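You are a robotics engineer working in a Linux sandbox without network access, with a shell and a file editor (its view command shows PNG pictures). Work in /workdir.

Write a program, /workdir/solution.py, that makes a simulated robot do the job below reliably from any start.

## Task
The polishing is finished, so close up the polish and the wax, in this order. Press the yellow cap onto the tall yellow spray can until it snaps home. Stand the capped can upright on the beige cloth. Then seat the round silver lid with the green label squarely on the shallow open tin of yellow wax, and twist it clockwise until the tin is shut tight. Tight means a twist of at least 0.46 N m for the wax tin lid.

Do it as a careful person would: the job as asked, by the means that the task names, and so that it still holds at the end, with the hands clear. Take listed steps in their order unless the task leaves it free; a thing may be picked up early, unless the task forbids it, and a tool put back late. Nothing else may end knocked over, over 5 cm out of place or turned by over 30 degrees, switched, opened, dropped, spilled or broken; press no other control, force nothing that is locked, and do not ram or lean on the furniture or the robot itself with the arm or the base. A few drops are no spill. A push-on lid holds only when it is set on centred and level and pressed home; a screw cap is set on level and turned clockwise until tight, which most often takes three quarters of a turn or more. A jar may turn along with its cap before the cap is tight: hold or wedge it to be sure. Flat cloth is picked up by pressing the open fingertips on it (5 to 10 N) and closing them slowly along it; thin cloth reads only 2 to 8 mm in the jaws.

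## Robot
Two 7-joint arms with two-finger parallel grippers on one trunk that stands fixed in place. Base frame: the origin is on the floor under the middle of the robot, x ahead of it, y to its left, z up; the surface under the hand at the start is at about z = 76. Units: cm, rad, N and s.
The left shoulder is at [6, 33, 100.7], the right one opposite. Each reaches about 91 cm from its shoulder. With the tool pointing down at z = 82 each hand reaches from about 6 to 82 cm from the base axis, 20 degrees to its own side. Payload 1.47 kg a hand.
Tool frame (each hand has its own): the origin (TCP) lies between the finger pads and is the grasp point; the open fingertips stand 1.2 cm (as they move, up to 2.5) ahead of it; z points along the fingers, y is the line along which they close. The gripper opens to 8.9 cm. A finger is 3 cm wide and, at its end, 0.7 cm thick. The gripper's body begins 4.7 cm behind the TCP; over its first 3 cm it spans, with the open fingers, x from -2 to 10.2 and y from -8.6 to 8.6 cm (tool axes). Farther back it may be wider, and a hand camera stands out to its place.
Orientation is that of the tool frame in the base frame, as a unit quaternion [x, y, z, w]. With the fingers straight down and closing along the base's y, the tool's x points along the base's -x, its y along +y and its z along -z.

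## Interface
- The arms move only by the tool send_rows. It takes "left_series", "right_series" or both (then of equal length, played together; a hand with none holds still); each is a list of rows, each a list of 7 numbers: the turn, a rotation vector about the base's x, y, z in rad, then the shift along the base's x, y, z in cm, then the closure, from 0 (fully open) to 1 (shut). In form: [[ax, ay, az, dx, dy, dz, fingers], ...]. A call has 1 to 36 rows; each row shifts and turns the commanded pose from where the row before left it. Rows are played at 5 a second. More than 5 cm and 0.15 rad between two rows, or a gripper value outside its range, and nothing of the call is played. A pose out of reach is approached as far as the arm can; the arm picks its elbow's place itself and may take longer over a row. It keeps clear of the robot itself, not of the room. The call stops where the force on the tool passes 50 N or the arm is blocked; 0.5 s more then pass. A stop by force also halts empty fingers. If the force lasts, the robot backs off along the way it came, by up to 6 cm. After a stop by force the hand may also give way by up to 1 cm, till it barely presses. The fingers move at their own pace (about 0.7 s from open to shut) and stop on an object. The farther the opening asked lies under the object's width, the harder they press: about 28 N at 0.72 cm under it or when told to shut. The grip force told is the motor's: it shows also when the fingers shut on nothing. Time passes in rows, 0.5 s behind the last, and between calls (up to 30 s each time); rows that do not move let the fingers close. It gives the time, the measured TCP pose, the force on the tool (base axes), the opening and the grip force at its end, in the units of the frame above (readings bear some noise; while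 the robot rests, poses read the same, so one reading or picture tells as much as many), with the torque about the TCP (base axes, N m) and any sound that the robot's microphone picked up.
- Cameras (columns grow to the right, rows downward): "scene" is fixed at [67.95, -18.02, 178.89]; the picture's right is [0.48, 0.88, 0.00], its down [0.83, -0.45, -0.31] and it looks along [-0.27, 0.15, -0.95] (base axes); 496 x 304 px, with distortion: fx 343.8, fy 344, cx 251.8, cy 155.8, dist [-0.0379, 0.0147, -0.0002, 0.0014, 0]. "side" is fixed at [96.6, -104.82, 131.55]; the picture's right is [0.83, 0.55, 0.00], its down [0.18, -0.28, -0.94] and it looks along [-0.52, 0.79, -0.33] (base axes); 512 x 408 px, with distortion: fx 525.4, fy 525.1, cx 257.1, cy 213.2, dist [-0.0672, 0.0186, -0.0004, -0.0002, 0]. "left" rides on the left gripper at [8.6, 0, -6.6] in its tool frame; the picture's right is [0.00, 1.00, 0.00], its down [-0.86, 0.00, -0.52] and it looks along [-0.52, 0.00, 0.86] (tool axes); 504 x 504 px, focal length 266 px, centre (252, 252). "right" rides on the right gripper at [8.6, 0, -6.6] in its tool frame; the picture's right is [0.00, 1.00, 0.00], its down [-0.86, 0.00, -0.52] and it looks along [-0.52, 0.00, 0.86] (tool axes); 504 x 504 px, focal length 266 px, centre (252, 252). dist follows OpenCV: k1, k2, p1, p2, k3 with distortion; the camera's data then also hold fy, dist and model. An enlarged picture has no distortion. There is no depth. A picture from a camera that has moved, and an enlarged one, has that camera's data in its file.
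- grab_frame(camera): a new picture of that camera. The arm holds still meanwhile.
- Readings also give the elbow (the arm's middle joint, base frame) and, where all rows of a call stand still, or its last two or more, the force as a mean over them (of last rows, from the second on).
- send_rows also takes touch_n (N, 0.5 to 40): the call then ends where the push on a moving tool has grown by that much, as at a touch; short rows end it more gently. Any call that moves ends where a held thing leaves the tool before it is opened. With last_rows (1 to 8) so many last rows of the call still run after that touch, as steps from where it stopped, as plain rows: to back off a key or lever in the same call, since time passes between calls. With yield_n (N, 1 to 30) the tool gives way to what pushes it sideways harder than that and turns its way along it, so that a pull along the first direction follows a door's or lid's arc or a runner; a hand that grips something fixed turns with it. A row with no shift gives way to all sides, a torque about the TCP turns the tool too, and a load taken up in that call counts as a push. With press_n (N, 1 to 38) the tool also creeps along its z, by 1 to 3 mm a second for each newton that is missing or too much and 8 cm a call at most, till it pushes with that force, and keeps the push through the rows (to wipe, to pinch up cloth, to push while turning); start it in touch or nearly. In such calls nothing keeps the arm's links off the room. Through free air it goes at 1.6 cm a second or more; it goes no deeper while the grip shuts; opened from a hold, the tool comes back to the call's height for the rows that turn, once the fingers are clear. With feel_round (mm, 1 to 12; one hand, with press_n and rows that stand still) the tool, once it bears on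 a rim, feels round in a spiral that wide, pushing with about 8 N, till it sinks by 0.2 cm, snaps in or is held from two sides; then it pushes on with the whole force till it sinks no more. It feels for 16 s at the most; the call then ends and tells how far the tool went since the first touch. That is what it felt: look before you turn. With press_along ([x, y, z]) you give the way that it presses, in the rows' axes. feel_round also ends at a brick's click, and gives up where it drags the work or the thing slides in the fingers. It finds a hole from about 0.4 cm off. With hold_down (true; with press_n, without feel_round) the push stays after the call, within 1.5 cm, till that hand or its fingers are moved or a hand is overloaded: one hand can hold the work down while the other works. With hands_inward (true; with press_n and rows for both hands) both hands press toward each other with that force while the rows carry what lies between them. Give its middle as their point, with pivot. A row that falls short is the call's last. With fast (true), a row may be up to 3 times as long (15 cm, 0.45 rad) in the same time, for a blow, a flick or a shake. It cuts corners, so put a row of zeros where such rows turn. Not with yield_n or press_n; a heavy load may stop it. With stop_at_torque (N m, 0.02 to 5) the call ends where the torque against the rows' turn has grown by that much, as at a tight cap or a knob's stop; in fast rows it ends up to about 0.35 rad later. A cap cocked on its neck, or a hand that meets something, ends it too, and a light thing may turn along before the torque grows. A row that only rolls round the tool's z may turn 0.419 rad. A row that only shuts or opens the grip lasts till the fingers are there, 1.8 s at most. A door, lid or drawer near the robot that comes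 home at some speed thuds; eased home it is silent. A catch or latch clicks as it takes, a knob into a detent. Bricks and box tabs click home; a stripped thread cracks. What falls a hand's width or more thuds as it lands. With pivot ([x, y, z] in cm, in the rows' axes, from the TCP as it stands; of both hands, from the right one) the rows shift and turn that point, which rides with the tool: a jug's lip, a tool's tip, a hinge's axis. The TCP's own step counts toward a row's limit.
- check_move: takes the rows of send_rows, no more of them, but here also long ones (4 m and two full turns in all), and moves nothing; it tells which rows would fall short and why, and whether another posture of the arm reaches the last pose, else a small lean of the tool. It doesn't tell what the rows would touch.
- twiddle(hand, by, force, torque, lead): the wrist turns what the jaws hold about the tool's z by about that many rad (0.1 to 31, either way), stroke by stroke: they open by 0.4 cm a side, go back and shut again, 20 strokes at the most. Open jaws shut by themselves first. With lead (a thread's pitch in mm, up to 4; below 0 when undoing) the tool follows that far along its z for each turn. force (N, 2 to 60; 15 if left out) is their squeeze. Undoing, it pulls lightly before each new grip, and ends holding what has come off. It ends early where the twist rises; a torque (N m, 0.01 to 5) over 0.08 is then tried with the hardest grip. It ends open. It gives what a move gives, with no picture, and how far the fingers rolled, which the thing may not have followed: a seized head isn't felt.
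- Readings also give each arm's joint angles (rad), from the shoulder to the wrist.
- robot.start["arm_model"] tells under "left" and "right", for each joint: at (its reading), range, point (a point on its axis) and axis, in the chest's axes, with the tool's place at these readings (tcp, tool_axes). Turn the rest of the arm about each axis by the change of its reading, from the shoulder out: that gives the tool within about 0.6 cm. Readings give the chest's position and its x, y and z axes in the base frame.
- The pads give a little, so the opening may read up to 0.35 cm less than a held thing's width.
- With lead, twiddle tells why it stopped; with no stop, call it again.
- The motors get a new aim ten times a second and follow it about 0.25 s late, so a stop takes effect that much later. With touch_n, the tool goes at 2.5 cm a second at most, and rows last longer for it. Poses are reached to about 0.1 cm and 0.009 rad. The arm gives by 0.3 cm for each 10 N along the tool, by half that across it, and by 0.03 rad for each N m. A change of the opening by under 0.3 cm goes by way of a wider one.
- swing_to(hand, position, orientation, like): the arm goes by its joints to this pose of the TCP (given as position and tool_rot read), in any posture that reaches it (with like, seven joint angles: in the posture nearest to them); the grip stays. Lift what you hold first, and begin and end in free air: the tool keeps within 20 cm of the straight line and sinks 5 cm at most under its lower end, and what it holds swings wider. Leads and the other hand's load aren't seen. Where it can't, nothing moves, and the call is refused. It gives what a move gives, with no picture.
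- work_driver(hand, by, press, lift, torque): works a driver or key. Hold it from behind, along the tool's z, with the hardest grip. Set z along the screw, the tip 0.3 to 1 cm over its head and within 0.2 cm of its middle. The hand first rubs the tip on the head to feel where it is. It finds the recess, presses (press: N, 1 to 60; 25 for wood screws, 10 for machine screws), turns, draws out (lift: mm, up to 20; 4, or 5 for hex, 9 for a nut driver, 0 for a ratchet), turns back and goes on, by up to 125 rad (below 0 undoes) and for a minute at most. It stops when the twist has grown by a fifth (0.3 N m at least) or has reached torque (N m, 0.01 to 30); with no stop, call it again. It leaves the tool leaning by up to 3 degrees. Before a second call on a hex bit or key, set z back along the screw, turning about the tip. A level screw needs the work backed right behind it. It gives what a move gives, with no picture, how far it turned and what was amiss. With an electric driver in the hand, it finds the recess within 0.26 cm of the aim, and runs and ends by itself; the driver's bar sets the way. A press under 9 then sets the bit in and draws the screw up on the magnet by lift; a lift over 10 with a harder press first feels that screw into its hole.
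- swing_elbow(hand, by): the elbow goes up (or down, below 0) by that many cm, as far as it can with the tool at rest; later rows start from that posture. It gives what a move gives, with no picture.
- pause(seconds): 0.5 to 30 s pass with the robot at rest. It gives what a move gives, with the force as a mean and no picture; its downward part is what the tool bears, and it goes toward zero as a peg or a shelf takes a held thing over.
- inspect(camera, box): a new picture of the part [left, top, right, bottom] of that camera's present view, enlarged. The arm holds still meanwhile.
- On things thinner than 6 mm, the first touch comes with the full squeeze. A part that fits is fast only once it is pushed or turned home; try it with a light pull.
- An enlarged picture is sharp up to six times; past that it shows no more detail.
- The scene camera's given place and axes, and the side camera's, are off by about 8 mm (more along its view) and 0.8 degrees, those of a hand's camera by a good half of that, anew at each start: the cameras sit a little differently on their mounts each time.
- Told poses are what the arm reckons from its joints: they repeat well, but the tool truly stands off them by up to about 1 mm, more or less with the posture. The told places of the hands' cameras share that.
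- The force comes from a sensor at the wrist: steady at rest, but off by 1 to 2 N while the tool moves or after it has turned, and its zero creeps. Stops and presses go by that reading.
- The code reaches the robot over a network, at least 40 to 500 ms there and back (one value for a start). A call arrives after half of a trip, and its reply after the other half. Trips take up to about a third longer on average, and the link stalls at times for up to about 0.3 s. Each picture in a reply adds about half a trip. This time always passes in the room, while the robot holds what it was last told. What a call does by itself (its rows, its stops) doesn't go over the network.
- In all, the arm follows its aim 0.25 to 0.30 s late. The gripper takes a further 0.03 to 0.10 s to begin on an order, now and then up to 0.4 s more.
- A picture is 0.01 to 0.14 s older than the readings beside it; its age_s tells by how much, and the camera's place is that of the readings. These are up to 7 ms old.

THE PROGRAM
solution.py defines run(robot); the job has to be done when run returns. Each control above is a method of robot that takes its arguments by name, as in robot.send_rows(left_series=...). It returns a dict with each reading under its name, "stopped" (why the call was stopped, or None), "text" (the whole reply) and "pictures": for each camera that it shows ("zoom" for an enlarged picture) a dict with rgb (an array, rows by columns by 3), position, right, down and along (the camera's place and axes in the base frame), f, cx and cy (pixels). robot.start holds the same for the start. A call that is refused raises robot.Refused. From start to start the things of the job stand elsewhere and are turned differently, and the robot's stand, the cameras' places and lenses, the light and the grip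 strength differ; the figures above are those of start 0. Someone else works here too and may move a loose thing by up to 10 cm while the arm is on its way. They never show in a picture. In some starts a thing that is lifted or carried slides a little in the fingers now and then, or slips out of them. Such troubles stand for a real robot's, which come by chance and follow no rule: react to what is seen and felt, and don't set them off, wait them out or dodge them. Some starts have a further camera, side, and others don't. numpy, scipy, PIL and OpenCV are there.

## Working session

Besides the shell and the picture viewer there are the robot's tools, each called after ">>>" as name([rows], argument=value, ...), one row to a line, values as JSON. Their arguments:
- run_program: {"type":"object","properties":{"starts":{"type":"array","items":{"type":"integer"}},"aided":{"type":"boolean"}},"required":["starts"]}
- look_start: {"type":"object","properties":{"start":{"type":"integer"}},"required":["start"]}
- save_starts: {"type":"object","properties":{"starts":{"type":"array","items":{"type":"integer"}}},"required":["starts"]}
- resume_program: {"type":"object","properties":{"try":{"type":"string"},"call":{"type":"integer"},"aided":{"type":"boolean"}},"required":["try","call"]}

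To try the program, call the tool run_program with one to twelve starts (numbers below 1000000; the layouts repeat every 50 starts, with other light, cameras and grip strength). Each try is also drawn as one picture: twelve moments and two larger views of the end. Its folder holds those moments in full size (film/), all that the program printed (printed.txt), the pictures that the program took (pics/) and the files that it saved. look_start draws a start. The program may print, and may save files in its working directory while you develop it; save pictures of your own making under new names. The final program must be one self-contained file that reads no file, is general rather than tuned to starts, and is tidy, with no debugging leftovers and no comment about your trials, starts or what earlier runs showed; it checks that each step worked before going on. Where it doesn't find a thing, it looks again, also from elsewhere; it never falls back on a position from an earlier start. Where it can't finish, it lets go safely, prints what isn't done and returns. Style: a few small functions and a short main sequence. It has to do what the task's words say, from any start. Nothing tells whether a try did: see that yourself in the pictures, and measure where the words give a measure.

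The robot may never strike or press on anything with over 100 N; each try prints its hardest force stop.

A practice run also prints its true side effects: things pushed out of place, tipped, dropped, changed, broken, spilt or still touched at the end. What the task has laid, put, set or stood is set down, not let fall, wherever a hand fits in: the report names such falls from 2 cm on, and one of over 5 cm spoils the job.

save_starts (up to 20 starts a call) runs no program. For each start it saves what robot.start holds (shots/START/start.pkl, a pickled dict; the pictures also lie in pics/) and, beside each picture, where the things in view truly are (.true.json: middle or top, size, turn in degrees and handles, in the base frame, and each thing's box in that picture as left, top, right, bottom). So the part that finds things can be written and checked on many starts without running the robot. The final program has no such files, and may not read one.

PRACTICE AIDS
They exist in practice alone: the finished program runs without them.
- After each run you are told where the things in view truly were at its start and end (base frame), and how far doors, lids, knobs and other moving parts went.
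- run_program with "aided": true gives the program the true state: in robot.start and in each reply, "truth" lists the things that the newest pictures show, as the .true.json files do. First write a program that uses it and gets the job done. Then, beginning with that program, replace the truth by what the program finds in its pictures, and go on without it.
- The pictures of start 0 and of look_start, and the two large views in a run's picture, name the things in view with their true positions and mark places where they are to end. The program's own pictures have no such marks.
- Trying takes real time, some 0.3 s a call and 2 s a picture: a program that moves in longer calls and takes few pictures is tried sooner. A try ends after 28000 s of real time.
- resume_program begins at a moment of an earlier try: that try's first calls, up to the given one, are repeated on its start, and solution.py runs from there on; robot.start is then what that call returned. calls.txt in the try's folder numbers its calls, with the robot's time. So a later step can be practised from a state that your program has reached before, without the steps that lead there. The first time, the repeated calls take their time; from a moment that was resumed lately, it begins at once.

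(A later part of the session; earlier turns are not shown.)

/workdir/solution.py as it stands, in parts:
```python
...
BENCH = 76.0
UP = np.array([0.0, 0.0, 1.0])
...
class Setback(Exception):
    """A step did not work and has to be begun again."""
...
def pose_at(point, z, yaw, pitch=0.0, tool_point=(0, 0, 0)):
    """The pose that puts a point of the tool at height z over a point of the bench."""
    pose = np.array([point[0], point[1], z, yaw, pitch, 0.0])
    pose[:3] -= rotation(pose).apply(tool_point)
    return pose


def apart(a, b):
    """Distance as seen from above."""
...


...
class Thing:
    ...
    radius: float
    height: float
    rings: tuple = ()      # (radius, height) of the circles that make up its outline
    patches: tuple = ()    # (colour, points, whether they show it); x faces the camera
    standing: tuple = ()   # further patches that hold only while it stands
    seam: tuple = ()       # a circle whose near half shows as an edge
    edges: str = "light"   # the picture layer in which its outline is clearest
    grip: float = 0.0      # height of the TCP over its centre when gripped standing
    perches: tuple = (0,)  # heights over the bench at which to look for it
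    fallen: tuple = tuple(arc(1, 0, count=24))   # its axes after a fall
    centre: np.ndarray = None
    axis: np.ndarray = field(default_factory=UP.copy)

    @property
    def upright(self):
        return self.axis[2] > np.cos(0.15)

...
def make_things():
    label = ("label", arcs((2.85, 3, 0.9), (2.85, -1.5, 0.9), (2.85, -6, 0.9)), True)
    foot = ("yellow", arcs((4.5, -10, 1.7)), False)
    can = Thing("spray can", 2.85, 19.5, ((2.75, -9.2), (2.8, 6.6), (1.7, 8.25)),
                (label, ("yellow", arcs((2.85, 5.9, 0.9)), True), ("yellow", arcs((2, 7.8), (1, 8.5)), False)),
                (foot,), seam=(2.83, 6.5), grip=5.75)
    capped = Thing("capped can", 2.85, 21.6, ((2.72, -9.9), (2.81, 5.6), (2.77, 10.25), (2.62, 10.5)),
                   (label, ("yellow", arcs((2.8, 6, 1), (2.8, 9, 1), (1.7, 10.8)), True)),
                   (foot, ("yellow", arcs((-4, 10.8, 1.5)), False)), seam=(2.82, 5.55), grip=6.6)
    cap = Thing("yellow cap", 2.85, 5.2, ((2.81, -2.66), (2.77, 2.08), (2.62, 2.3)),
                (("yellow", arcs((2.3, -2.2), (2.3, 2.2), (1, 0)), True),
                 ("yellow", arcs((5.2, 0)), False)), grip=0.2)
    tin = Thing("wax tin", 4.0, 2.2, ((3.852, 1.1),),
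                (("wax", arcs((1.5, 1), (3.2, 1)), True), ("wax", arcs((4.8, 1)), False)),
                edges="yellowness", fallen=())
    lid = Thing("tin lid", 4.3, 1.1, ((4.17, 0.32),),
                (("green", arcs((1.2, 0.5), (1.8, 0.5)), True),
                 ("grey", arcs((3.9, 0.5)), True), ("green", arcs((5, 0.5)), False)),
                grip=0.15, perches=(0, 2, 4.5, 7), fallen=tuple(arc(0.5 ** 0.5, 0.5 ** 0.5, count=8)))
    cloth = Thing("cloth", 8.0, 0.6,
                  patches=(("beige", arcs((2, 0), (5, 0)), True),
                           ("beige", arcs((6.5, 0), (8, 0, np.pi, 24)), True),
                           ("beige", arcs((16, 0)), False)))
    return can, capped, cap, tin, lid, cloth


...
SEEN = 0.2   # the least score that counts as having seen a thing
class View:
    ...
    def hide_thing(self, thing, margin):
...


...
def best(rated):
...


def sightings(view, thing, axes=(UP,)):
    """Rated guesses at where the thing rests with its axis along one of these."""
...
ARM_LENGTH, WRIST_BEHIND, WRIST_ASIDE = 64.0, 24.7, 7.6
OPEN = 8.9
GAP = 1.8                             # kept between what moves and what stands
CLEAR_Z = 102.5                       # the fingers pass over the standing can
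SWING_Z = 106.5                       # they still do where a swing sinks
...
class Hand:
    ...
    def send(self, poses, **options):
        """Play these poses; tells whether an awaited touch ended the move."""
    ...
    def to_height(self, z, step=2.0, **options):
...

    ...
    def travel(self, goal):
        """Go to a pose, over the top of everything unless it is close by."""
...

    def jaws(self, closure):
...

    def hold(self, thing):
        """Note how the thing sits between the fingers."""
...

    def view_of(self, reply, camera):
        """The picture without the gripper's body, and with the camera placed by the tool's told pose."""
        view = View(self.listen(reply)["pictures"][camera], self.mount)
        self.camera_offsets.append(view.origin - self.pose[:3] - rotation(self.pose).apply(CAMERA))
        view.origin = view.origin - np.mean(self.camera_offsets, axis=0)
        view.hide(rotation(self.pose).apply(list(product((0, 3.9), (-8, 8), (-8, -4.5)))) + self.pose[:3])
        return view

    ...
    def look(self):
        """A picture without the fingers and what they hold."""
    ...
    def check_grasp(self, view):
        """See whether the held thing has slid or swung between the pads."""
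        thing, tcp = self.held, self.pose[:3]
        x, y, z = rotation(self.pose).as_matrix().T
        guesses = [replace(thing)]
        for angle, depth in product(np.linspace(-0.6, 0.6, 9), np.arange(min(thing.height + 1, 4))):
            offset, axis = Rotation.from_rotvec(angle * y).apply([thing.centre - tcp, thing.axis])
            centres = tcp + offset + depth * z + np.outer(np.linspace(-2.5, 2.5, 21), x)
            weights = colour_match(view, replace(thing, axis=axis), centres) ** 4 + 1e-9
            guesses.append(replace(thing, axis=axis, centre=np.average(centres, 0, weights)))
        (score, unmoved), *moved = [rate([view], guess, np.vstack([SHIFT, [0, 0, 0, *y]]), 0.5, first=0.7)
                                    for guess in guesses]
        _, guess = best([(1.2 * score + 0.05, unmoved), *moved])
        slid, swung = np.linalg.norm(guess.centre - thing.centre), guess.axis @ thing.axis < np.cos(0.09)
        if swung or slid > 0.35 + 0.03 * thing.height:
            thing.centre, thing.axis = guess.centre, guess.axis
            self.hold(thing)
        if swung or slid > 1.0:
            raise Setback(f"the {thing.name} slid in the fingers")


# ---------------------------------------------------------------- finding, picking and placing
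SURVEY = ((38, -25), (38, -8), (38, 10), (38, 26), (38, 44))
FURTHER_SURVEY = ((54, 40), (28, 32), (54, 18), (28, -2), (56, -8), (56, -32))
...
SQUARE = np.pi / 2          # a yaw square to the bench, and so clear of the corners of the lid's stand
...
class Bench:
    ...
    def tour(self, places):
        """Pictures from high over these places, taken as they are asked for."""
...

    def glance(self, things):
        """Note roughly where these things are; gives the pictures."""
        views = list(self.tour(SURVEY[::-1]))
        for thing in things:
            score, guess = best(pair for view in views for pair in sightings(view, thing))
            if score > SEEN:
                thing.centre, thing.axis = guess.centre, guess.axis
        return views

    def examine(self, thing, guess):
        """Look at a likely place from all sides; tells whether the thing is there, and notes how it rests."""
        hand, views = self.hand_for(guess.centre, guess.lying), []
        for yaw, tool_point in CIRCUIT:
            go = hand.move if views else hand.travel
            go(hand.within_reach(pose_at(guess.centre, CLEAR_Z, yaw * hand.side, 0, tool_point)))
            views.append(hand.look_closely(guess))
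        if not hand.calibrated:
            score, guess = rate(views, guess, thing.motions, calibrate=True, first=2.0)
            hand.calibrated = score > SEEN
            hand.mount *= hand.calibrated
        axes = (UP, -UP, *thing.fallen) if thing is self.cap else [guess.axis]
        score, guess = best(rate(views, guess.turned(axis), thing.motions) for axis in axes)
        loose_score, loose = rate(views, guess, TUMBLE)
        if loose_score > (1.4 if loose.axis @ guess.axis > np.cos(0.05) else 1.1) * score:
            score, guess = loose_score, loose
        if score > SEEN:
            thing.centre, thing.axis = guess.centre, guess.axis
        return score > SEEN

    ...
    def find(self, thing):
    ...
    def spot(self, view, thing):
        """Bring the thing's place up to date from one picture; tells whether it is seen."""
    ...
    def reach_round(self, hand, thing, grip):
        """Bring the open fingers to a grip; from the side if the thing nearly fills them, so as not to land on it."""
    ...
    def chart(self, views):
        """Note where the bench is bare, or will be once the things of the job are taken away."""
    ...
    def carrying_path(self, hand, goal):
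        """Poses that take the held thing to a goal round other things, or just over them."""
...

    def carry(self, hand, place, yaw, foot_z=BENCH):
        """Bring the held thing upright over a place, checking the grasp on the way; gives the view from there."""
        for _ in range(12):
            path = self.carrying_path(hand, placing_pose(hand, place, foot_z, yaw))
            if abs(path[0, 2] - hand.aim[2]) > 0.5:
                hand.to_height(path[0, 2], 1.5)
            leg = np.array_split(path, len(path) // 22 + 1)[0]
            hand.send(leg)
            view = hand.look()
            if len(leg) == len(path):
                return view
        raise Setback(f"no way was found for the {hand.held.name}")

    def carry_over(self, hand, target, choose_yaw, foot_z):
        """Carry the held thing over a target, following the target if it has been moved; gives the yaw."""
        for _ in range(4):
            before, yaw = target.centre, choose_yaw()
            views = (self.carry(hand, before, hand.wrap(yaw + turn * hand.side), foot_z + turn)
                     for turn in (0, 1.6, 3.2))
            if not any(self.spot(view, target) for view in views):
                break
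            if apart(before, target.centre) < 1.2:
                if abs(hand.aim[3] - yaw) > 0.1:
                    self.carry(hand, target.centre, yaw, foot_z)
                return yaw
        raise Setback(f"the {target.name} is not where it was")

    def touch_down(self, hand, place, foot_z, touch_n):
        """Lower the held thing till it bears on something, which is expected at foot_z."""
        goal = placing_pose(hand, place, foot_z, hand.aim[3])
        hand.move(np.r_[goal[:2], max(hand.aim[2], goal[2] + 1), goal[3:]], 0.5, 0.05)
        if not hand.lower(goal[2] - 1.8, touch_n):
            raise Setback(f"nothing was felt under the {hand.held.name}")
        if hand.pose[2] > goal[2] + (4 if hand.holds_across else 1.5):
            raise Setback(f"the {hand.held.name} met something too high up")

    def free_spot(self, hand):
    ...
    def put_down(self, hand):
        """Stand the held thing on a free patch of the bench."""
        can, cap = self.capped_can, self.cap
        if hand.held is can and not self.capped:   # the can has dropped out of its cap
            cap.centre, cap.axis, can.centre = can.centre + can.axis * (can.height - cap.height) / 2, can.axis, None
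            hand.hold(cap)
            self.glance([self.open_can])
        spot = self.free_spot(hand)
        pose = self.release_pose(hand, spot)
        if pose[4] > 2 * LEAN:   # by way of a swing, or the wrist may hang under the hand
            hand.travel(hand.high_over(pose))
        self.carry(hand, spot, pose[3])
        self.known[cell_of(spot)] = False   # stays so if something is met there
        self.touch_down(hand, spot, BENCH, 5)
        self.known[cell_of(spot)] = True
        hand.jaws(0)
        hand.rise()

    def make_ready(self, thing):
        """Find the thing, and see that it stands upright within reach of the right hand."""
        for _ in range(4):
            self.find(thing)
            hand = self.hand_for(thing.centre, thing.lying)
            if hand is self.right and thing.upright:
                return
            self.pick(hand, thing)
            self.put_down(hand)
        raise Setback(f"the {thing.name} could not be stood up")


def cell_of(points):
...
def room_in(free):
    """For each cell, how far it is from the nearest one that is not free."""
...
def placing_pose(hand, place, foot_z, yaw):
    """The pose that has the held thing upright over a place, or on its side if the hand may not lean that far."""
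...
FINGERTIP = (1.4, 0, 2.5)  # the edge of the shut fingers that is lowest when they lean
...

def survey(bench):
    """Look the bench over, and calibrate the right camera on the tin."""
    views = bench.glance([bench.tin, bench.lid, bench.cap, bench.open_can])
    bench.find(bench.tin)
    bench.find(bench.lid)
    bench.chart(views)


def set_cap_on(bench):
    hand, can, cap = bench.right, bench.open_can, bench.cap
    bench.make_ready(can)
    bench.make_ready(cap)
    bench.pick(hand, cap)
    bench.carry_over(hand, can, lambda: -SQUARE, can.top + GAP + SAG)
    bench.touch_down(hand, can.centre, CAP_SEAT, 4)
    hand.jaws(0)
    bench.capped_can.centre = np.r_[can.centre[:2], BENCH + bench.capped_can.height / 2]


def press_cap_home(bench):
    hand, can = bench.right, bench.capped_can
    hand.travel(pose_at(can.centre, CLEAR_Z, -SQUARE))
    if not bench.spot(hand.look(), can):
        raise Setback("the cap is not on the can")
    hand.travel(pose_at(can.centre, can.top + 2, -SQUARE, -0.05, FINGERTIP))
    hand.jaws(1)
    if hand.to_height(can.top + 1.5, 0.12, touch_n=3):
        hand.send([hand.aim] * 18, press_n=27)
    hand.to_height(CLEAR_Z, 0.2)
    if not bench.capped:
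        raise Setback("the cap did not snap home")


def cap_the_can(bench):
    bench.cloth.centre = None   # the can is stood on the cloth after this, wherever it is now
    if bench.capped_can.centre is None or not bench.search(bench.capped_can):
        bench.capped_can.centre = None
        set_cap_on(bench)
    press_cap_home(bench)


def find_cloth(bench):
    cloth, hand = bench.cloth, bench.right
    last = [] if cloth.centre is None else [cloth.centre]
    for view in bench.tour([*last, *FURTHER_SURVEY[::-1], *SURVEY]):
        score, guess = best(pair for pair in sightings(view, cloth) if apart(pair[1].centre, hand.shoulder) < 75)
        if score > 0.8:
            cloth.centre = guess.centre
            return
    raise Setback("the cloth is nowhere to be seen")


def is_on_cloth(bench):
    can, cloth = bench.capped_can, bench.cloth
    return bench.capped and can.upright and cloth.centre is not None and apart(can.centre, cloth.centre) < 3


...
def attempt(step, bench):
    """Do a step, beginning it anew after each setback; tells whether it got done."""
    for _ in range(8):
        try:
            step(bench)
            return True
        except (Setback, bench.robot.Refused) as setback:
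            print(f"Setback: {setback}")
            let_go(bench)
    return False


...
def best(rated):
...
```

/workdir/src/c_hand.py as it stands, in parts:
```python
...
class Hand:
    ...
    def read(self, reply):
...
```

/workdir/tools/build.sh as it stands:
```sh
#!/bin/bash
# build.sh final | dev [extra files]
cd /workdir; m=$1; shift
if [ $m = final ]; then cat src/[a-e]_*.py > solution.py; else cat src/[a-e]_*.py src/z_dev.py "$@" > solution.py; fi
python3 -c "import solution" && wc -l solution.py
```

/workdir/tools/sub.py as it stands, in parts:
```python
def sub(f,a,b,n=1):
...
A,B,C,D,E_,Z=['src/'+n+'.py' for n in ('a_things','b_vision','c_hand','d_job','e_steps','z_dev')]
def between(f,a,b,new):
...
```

View /tmp/a.png

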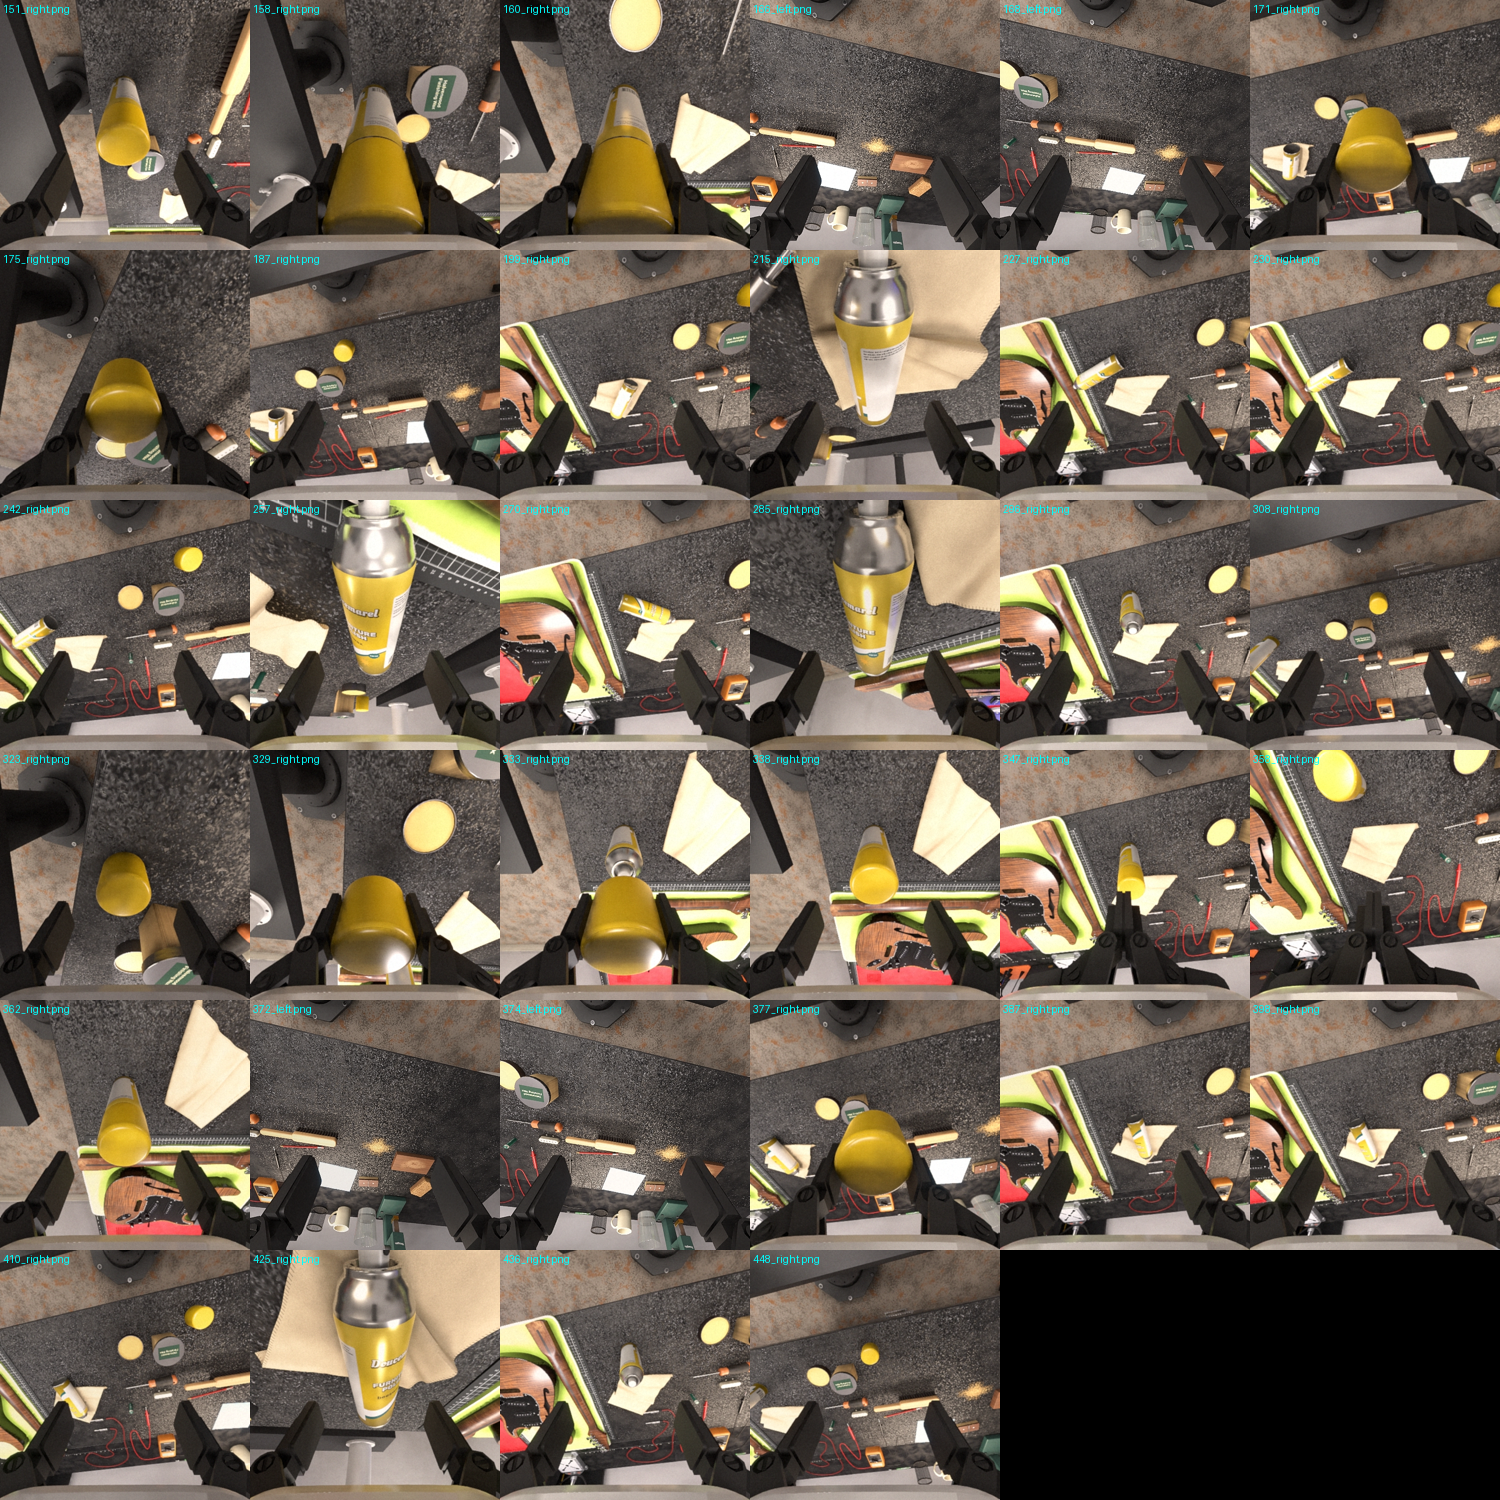

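```bash
cd /workdir && cat > tools/weight.py <<'E'
import re, glob, numpy as np
held, free, gf = [], [], []
for f in glob.glob('runs/0[34][0-9]_start*/printed.txt'):
    L = open(f).read().split('\n')
    for i, l in enumerate(L[:-1]):
        m = re.match(r'\s+([lr]) ([\d.]+) \[(.*?)\] f \[(.*?)\] t \[(.*?)\] w ([\d.]+) ([\d.-]+)', l)
        if not m: continue
        p = np.array(m[3].split(), float); F = np.array(m[4].split(), float); w = float(m[6])
        if L[i+1].startswith('# check_grasp') and ' can ' in L[i+1]:
            held.append((F[2], f[5:17], i, round(p[4], 2), L[i+2][:45] if L[i+2].startswith('Setb') else ''))
        elif w > 8.5 and p[2] > 99 and abs(p[4]) < 0.05: free.append((F[2], float(m[2])))
held.sort(); a = np.array([h[0] for h in held]); print(len(a), np.percentile(a, [0, 5, 50, 95, 100])); print(*held[-14:], sep='\n')
free = np.array(free); print(len(free), np.percentile(free[:, 0], [0, 0.1, 1, 50, 99, 99.9, 100]))
for lo, hi in ((0, 100), (100, 300), (300, 600), (600, 3000)):
    s = free[(free[:, 1] > lo) & (free[:, 1] <= hi), 0]; print(lo, hi, len(s), s.mean().round(2), s.std().round(2), s.min(), s.max())
E
python3 tools/weight.py; python3 tools/sheet.py 044_start43 150 420 /tmp/b.png
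```

```text
175 [-4.2 -3.5 -3.1 -2.6  2.6]
(np.float64(-2.6), '035_start76/', 104, np.float64(0.01), '')
(np.float64(-2.6), '036_start73/', 67, np.float64(0.35), '')
(np.float64(-2.6), '038_start101', 39, np.float64(0.0), '')
(np.float64(-2.6), '041_start110', 191, np.float64(0.0), '')
(np.float64(-2.6), '041_start112', 63, np.float64(0.0), '')
(np.float64(-2.6), '041_start118', 225, np.float64(0.0), '')
(np.float64(-2.5), '035_start81/', 107, np.float64(-0.0), '')
(np.float64(-2.5), '036_start73/', 271, np.float64(-0.17), '')
(np.float64(-2.5), '038_start86/', 78, np.float64(0.0), '')
(np.float64(-2.4), '041_start110', 189, np.float64(-0.0), '')
(np.float64(-2.2), '036_start73/', 48, np.float64(0.34), '')
(np.float64(-2.0), '035_start73/', 132, np.float64(1.23), '')
(np.float64(-1.7), '035_start73/', 163, np.float64(1.23), '')
(np.float64(2.6), '045_start43/', 107, np.float64(0.0), 'Setback: the capped can slid in the fingers')
4536 [-6.1    -4.3395 -2.2    -0.1     2.      4.593   6.7   ]
0 100 1115 -0.07 0.89 -6.1 6.7
100 300 1324 -0.05 0.76 -3.2 3.5
300 600 1290 -0.06 0.56 -2.8 3.7
600 3000 807 -0.09 0.53 -1.9 1.2
38
```

View /tmp/b.png

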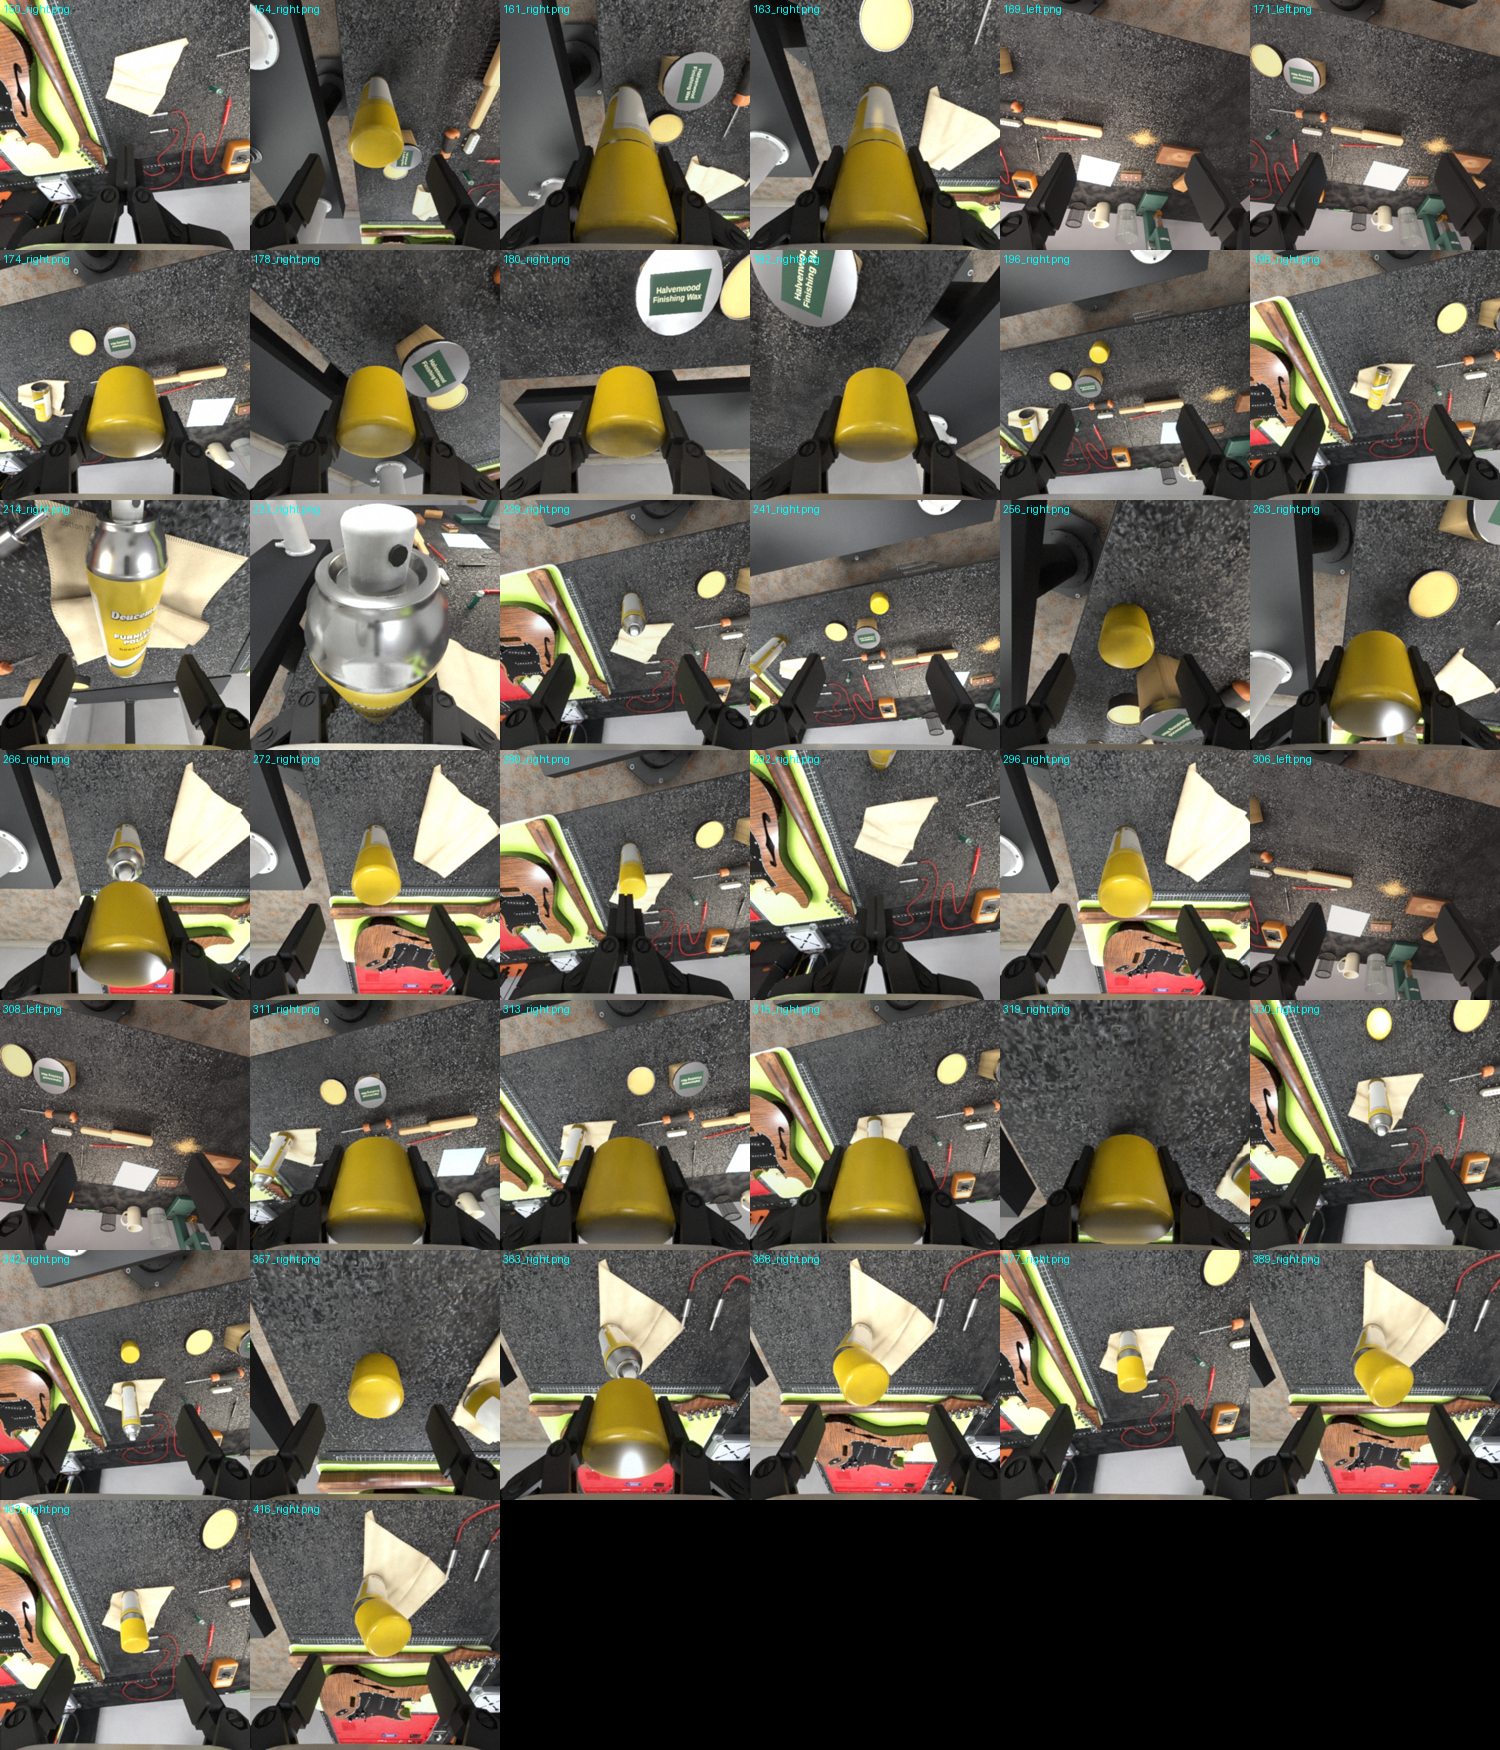

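```bash
cd /workdir && cp -r src exp/src_044 && cat > /tmp/e.py <<'E'
import sys; sys.path.insert(0,'tools')
from sub import *
sub(A, """    perches: tuple = (0,)  #""", """    heavy: bool = False    # whether the wrist feels its weight
    perches: tuple = (0,)  #""")
sub(A, "seam=(2.83, 6.5), grip=5.75)", "seam=(2.83, 6.5), grip=5.75, heavy=True)")
sub(A, "seam=(2.82, 5.55), grip=6.6)", "seam=(2.82, 5.55), grip=6.6, heavy=True)")
sub(C, """OPEN = 8.9
""", """OPEN = 8.9
CAN_WEIGHT = 3.1                      # N
""")
sub(C, """    def view_of(self, reply, camera):""", '''    def bears_weight(self):
        """Whether the wrist, at rest, feels the can hanging from it."""
        self.send([self.aim] * 3)
        return self.force[2] < -0.4 * CAN_WEIGHT

    def check_load(self):
        """A can whose weight has left the wrist stands on the bench, and must not be dragged along."""
        thing = self.held
        if thing.heavy and not self.holds_across and not self.bears_weight():
            self.held = None
            raise Setback(f"the {thing.name} slid down to the bench")

    def view_of(self, reply, camera):''')
sub(C, """        if swung or slid > 1.0:
""", """        if swung or slid > 1.0:
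            if thing.centre[2] - thing.half_height < BENCH + 1:
                self.held = None
""")
between(D, "    def carry(self", "    def carry_over(", '''    def carry(self, hand, place, yaw, foot_z=BENCH):
        """Bring the held thing upright over a place, checking the grasp on the way; gives the view from there."""
        guard = dict(touch_n=0.65 * CAN_WEIGHT) if hand.held.heavy else {}
        for _ in range(30):
            path = self.carrying_path(hand, placing_pose(hand, place, foot_z, yaw))
            if abs(path[0, 2] - hand.aim[2]) > 0.5:
                hand.to_height(path[0, 2], 1.0)
                hand.check_load()
            leg = np.array_split(path, len(path) // 22 + 1)[0]
            stopped = hand.send(leg, **guard)
            hand.check_load()
            view = hand.look()
            if len(leg) == len(path) and not stopped:
                return view
        raise Setback(f"no way was found for the {hand.held.name}")

''')
sub(D, """else 1.5):
            raise Setback""", """else 1.5):
            hand.look()   # it may only have slid down in the fingers
            raise Setback""")
sub(D, """        if hand.held is can and not self.capped:   # the can has dropped out of its cap
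            cap.centre, cap.axis, can.centre = can.centre + can.axis * (can.height - cap.height) / 2, can.axis, None
            hand.hold(cap)
            self.glance([self.open_can])
""", """        if hand.held is can and not self.capped:   # only the cap is in the hand, and the can is under it
            self.open_can.centre = np.r_[can.centre[:2], BENCH + self.open_can.height / 2]
            cap.centre, cap.axis, can.centre = can.centre + can.axis * (can.height - cap.height) / 2, can.axis, None
            hand.hold(cap)
""")
sub(D, '''        """Find the thing, and see that it stands upright within reach of the right hand."""''',
 '''        """Find the thing, and see that it stands upright in the right hand's reach; the open can on bare bench."""''')
sub(D, """            if hand is self.right and thing.upright:
""", """            firm = thing is not self.open_can or room_in(self.known)[cell_of(thing.centre)] > thing.radius
            if hand is self.right and thing.upright and firm:
""")
between(D, "    def glance(self", "    def examine(", "")
between(E_, "def survey(", "def set_cap_on(", '''def survey(bench):
    """Note roughly where the things are and where the bench is bare; the tin serves to calibrate the camera."""
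    views = list(bench.tour(SURVEY[::-1]))
    for thing in (bench.tin, bench.lid, bench.cap, bench.open_can):
        score, guess = best(pair for view in views for pair in sightings(view, thing))
        if score > SEEN:
            thing.centre, thing.axis = guess.centre, guess.axis
    bench.find(bench.tin)
    bench.find(bench.lid)
    bench.chart(views)


''')
between(E_, "    bench.capped_can.centre = np.r_[can.centre[:2]", "def cap_the_can(", '''    bench.capped_can.centre, bench.capped_can.axis = np.r_[can.centre[:2], BENCH + bench.capped_can.height / 2], UP
    hand.travel(pose_at(can.centre, CLEAR_Z, -SQUARE))
    if not bench.spot(hand.look(), bench.capped_can):
        raise Setback("the cap is not on the can")


def press_cap_home(bench):
    hand, can = bench.right, bench.capped_can
    hand.travel(pose_at(can.centre, can.top + 2, -SQUARE, -0.05, FINGERTIP))
    hand.jaws(1)
    if hand.to_height(can.top + 1.5, 0.12, touch_n=3):
        hand.send([hand.aim] * 18, press_n=27)
    hand.to_height(CLEAR_Z, 0.2)


def pull_at_cap(bench):
    """Try a cap that made no sound; if the can does not come along, the cap is taken off for a fresh start."""
    hand, can = bench.right, bench.capped_can
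    bench.known[cell_of(can.centre)] = False   # the can may stand askew here
    hand.jaws(0)
    bench.reach_round(hand, can, pose_at(can.centre, can.top - 2, -SQUARE))
    hand.jaws(1)
    hand.hold(can)
    hand.to_height(can.top, 0.3)
    if hand.bears_weight():
        bench.sounds.append("snap")
    bench.put_down(hand)


''')
sub(E_, """    press_cap_home(bench)
""", """    press_cap_home(bench)
    if not bench.capped:
        pull_at_cap(bench)
    if not bench.capped:
        raise Setback("the cap did not snap home")
""")
between(E_, "def find_cloth(", "def is_on_cloth(", '''def find_cloth(bench):
    cloth, found = bench.cloth, []
    last = [] if cloth.centre is None else [cloth.centre]
    for view in bench.tour([*last, *FURTHER_SURVEY[::-1], *SURVEY]):
        view.hide_thing(bench.capped_can, 0.5)
        found += [pair for pair in sightings(view, cloth) if apart(pair[1].centre, bench.right.shoulder) < 75]
        score, guess = best(found)
        if score > 0.8:
            break
    if score < 2 * SEEN:
        raise Setback("the cloth is nowhere to be seen")
    cloth.centre = guess.centre


''')
sub(E_, "    for _ in range(8):\n        try:", "    for _ in range(14):\n        try:")
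E
python3 /tmp/e.py; cat tools/sub.py; bash tools/build.sh final; python3 tools/undef.py; awk 'length>120' solution.py; diff exp/final_044.py solution.py | grep -c '^[<>]'; grep -n "glance" src/*; sed -n '/^def set_cap_on/,/^def is_on_cloth/p' solution.py; bash tools/build.sh dev
```

```text
def sub(f,a,b,n=1):
    s=open(f).read(); assert s.count(a)>=1,(f,a); open(f,'w').write(s.replace(a,b) if n==0 else s.replace(a,b,n))
A,B,C,D,E_,Z=['src/'+n+'.py' for n in ('a_things','b_vision','c_hand','d_job','e_steps','z_dev')]

def between(f,a,b,new):
    s=open(f).read(); i=s.index(a); j=s.index(b,i) if b else len(s); open(f,'w').write(s[:i]+new+s[j:])
1126 solution.py
undefined set()
unused {'__init__', '_'}
UNDEFINED global self in top
101
def set_cap_on(bench):
    hand, can, cap = bench.right, bench.open_can, bench.cap
    bench.make_ready(can)
    bench.make_ready(cap)
    bench.pick(hand, cap)
    bench.carry_over(hand, can, lambda: -SQUARE, can.top + GAP + SAG)
    bench.touch_down(hand, can.centre, CAP_SEAT, 4)
    hand.jaws(0)
    bench.capped_can.centre, bench.capped_can.axis = np.r_[can.centre[:2], BENCH + bench.capped_can.height / 2], UP
    hand.travel(pose_at(can.centre, CLEAR_Z, -SQUARE))
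    if not bench.spot(hand.look(), bench.capped_can):
        raise Setback("the cap is not on the can")


def press_cap_home(bench):
    hand, can = bench.right, bench.capped_can
    hand.travel(pose_at(can.centre, can.top + 2, -SQUARE, -0.05, FINGERTIP))
    hand.jaws(1)
    if hand.to_height(can.top + 1.5, 0.12, touch_n=3):
        hand.send([hand.aim] * 18, press_n=27)
    hand.to_height(CLEAR_Z, 0.2)


def pull_at_cap(bench):
    """Try a cap that made no sound; if the can does not come along, the cap is taken off for a fresh start."""
    hand, can = bench.right, bench.capped_can
    bench.known[cell_of(can.centre)] = False   # the can may stand askew here
    hand.jaws(0)
    bench.reach_round(hand, can, pose_at(can.centre, can.top - 2, -SQUARE))
    hand.jaws(1)
    hand.hold(can)
    hand.to_height(can.top, 0.3)
    if hand.bears_weight():
        bench.sounds.append("snap")
    bench.put_down(hand)


def cap_the_can(bench):
    bench.cloth.centre = None   # the can is stood on the cloth after this, wherever it is now
    if bench.capped_can.centre is None or not bench.search(bench.capped_can):
        bench.capped_can.centre = None
        set_cap_on(bench)
    press_cap_home(bench)
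    if not bench.capped:
        pull_at_cap(bench)
    if not bench.capped:
        raise Setback("the cap did not snap home")


def find_cloth(bench):
    cloth, found = bench.cloth, []
    last = [] if cloth.centre is None else [cloth.centre]
    for view in bench.tour([*last, *FURTHER_SURVEY[::-1], *SURVEY]):
        view.hide_thing(bench.capped_can, 0.5)
        found += [pair for pair in sightings(view, cloth) if apart(pair[1].centre, bench.right.shoulder) < 75]
        score, guess = best(found)
        if score > 0.8:
            break
    if score < 2 * SEEN:
        raise Setback("the cloth is nowhere to be seen")
    cloth.centre = guess.centre


def is_on_cloth(bench):
1192 solution.py
```

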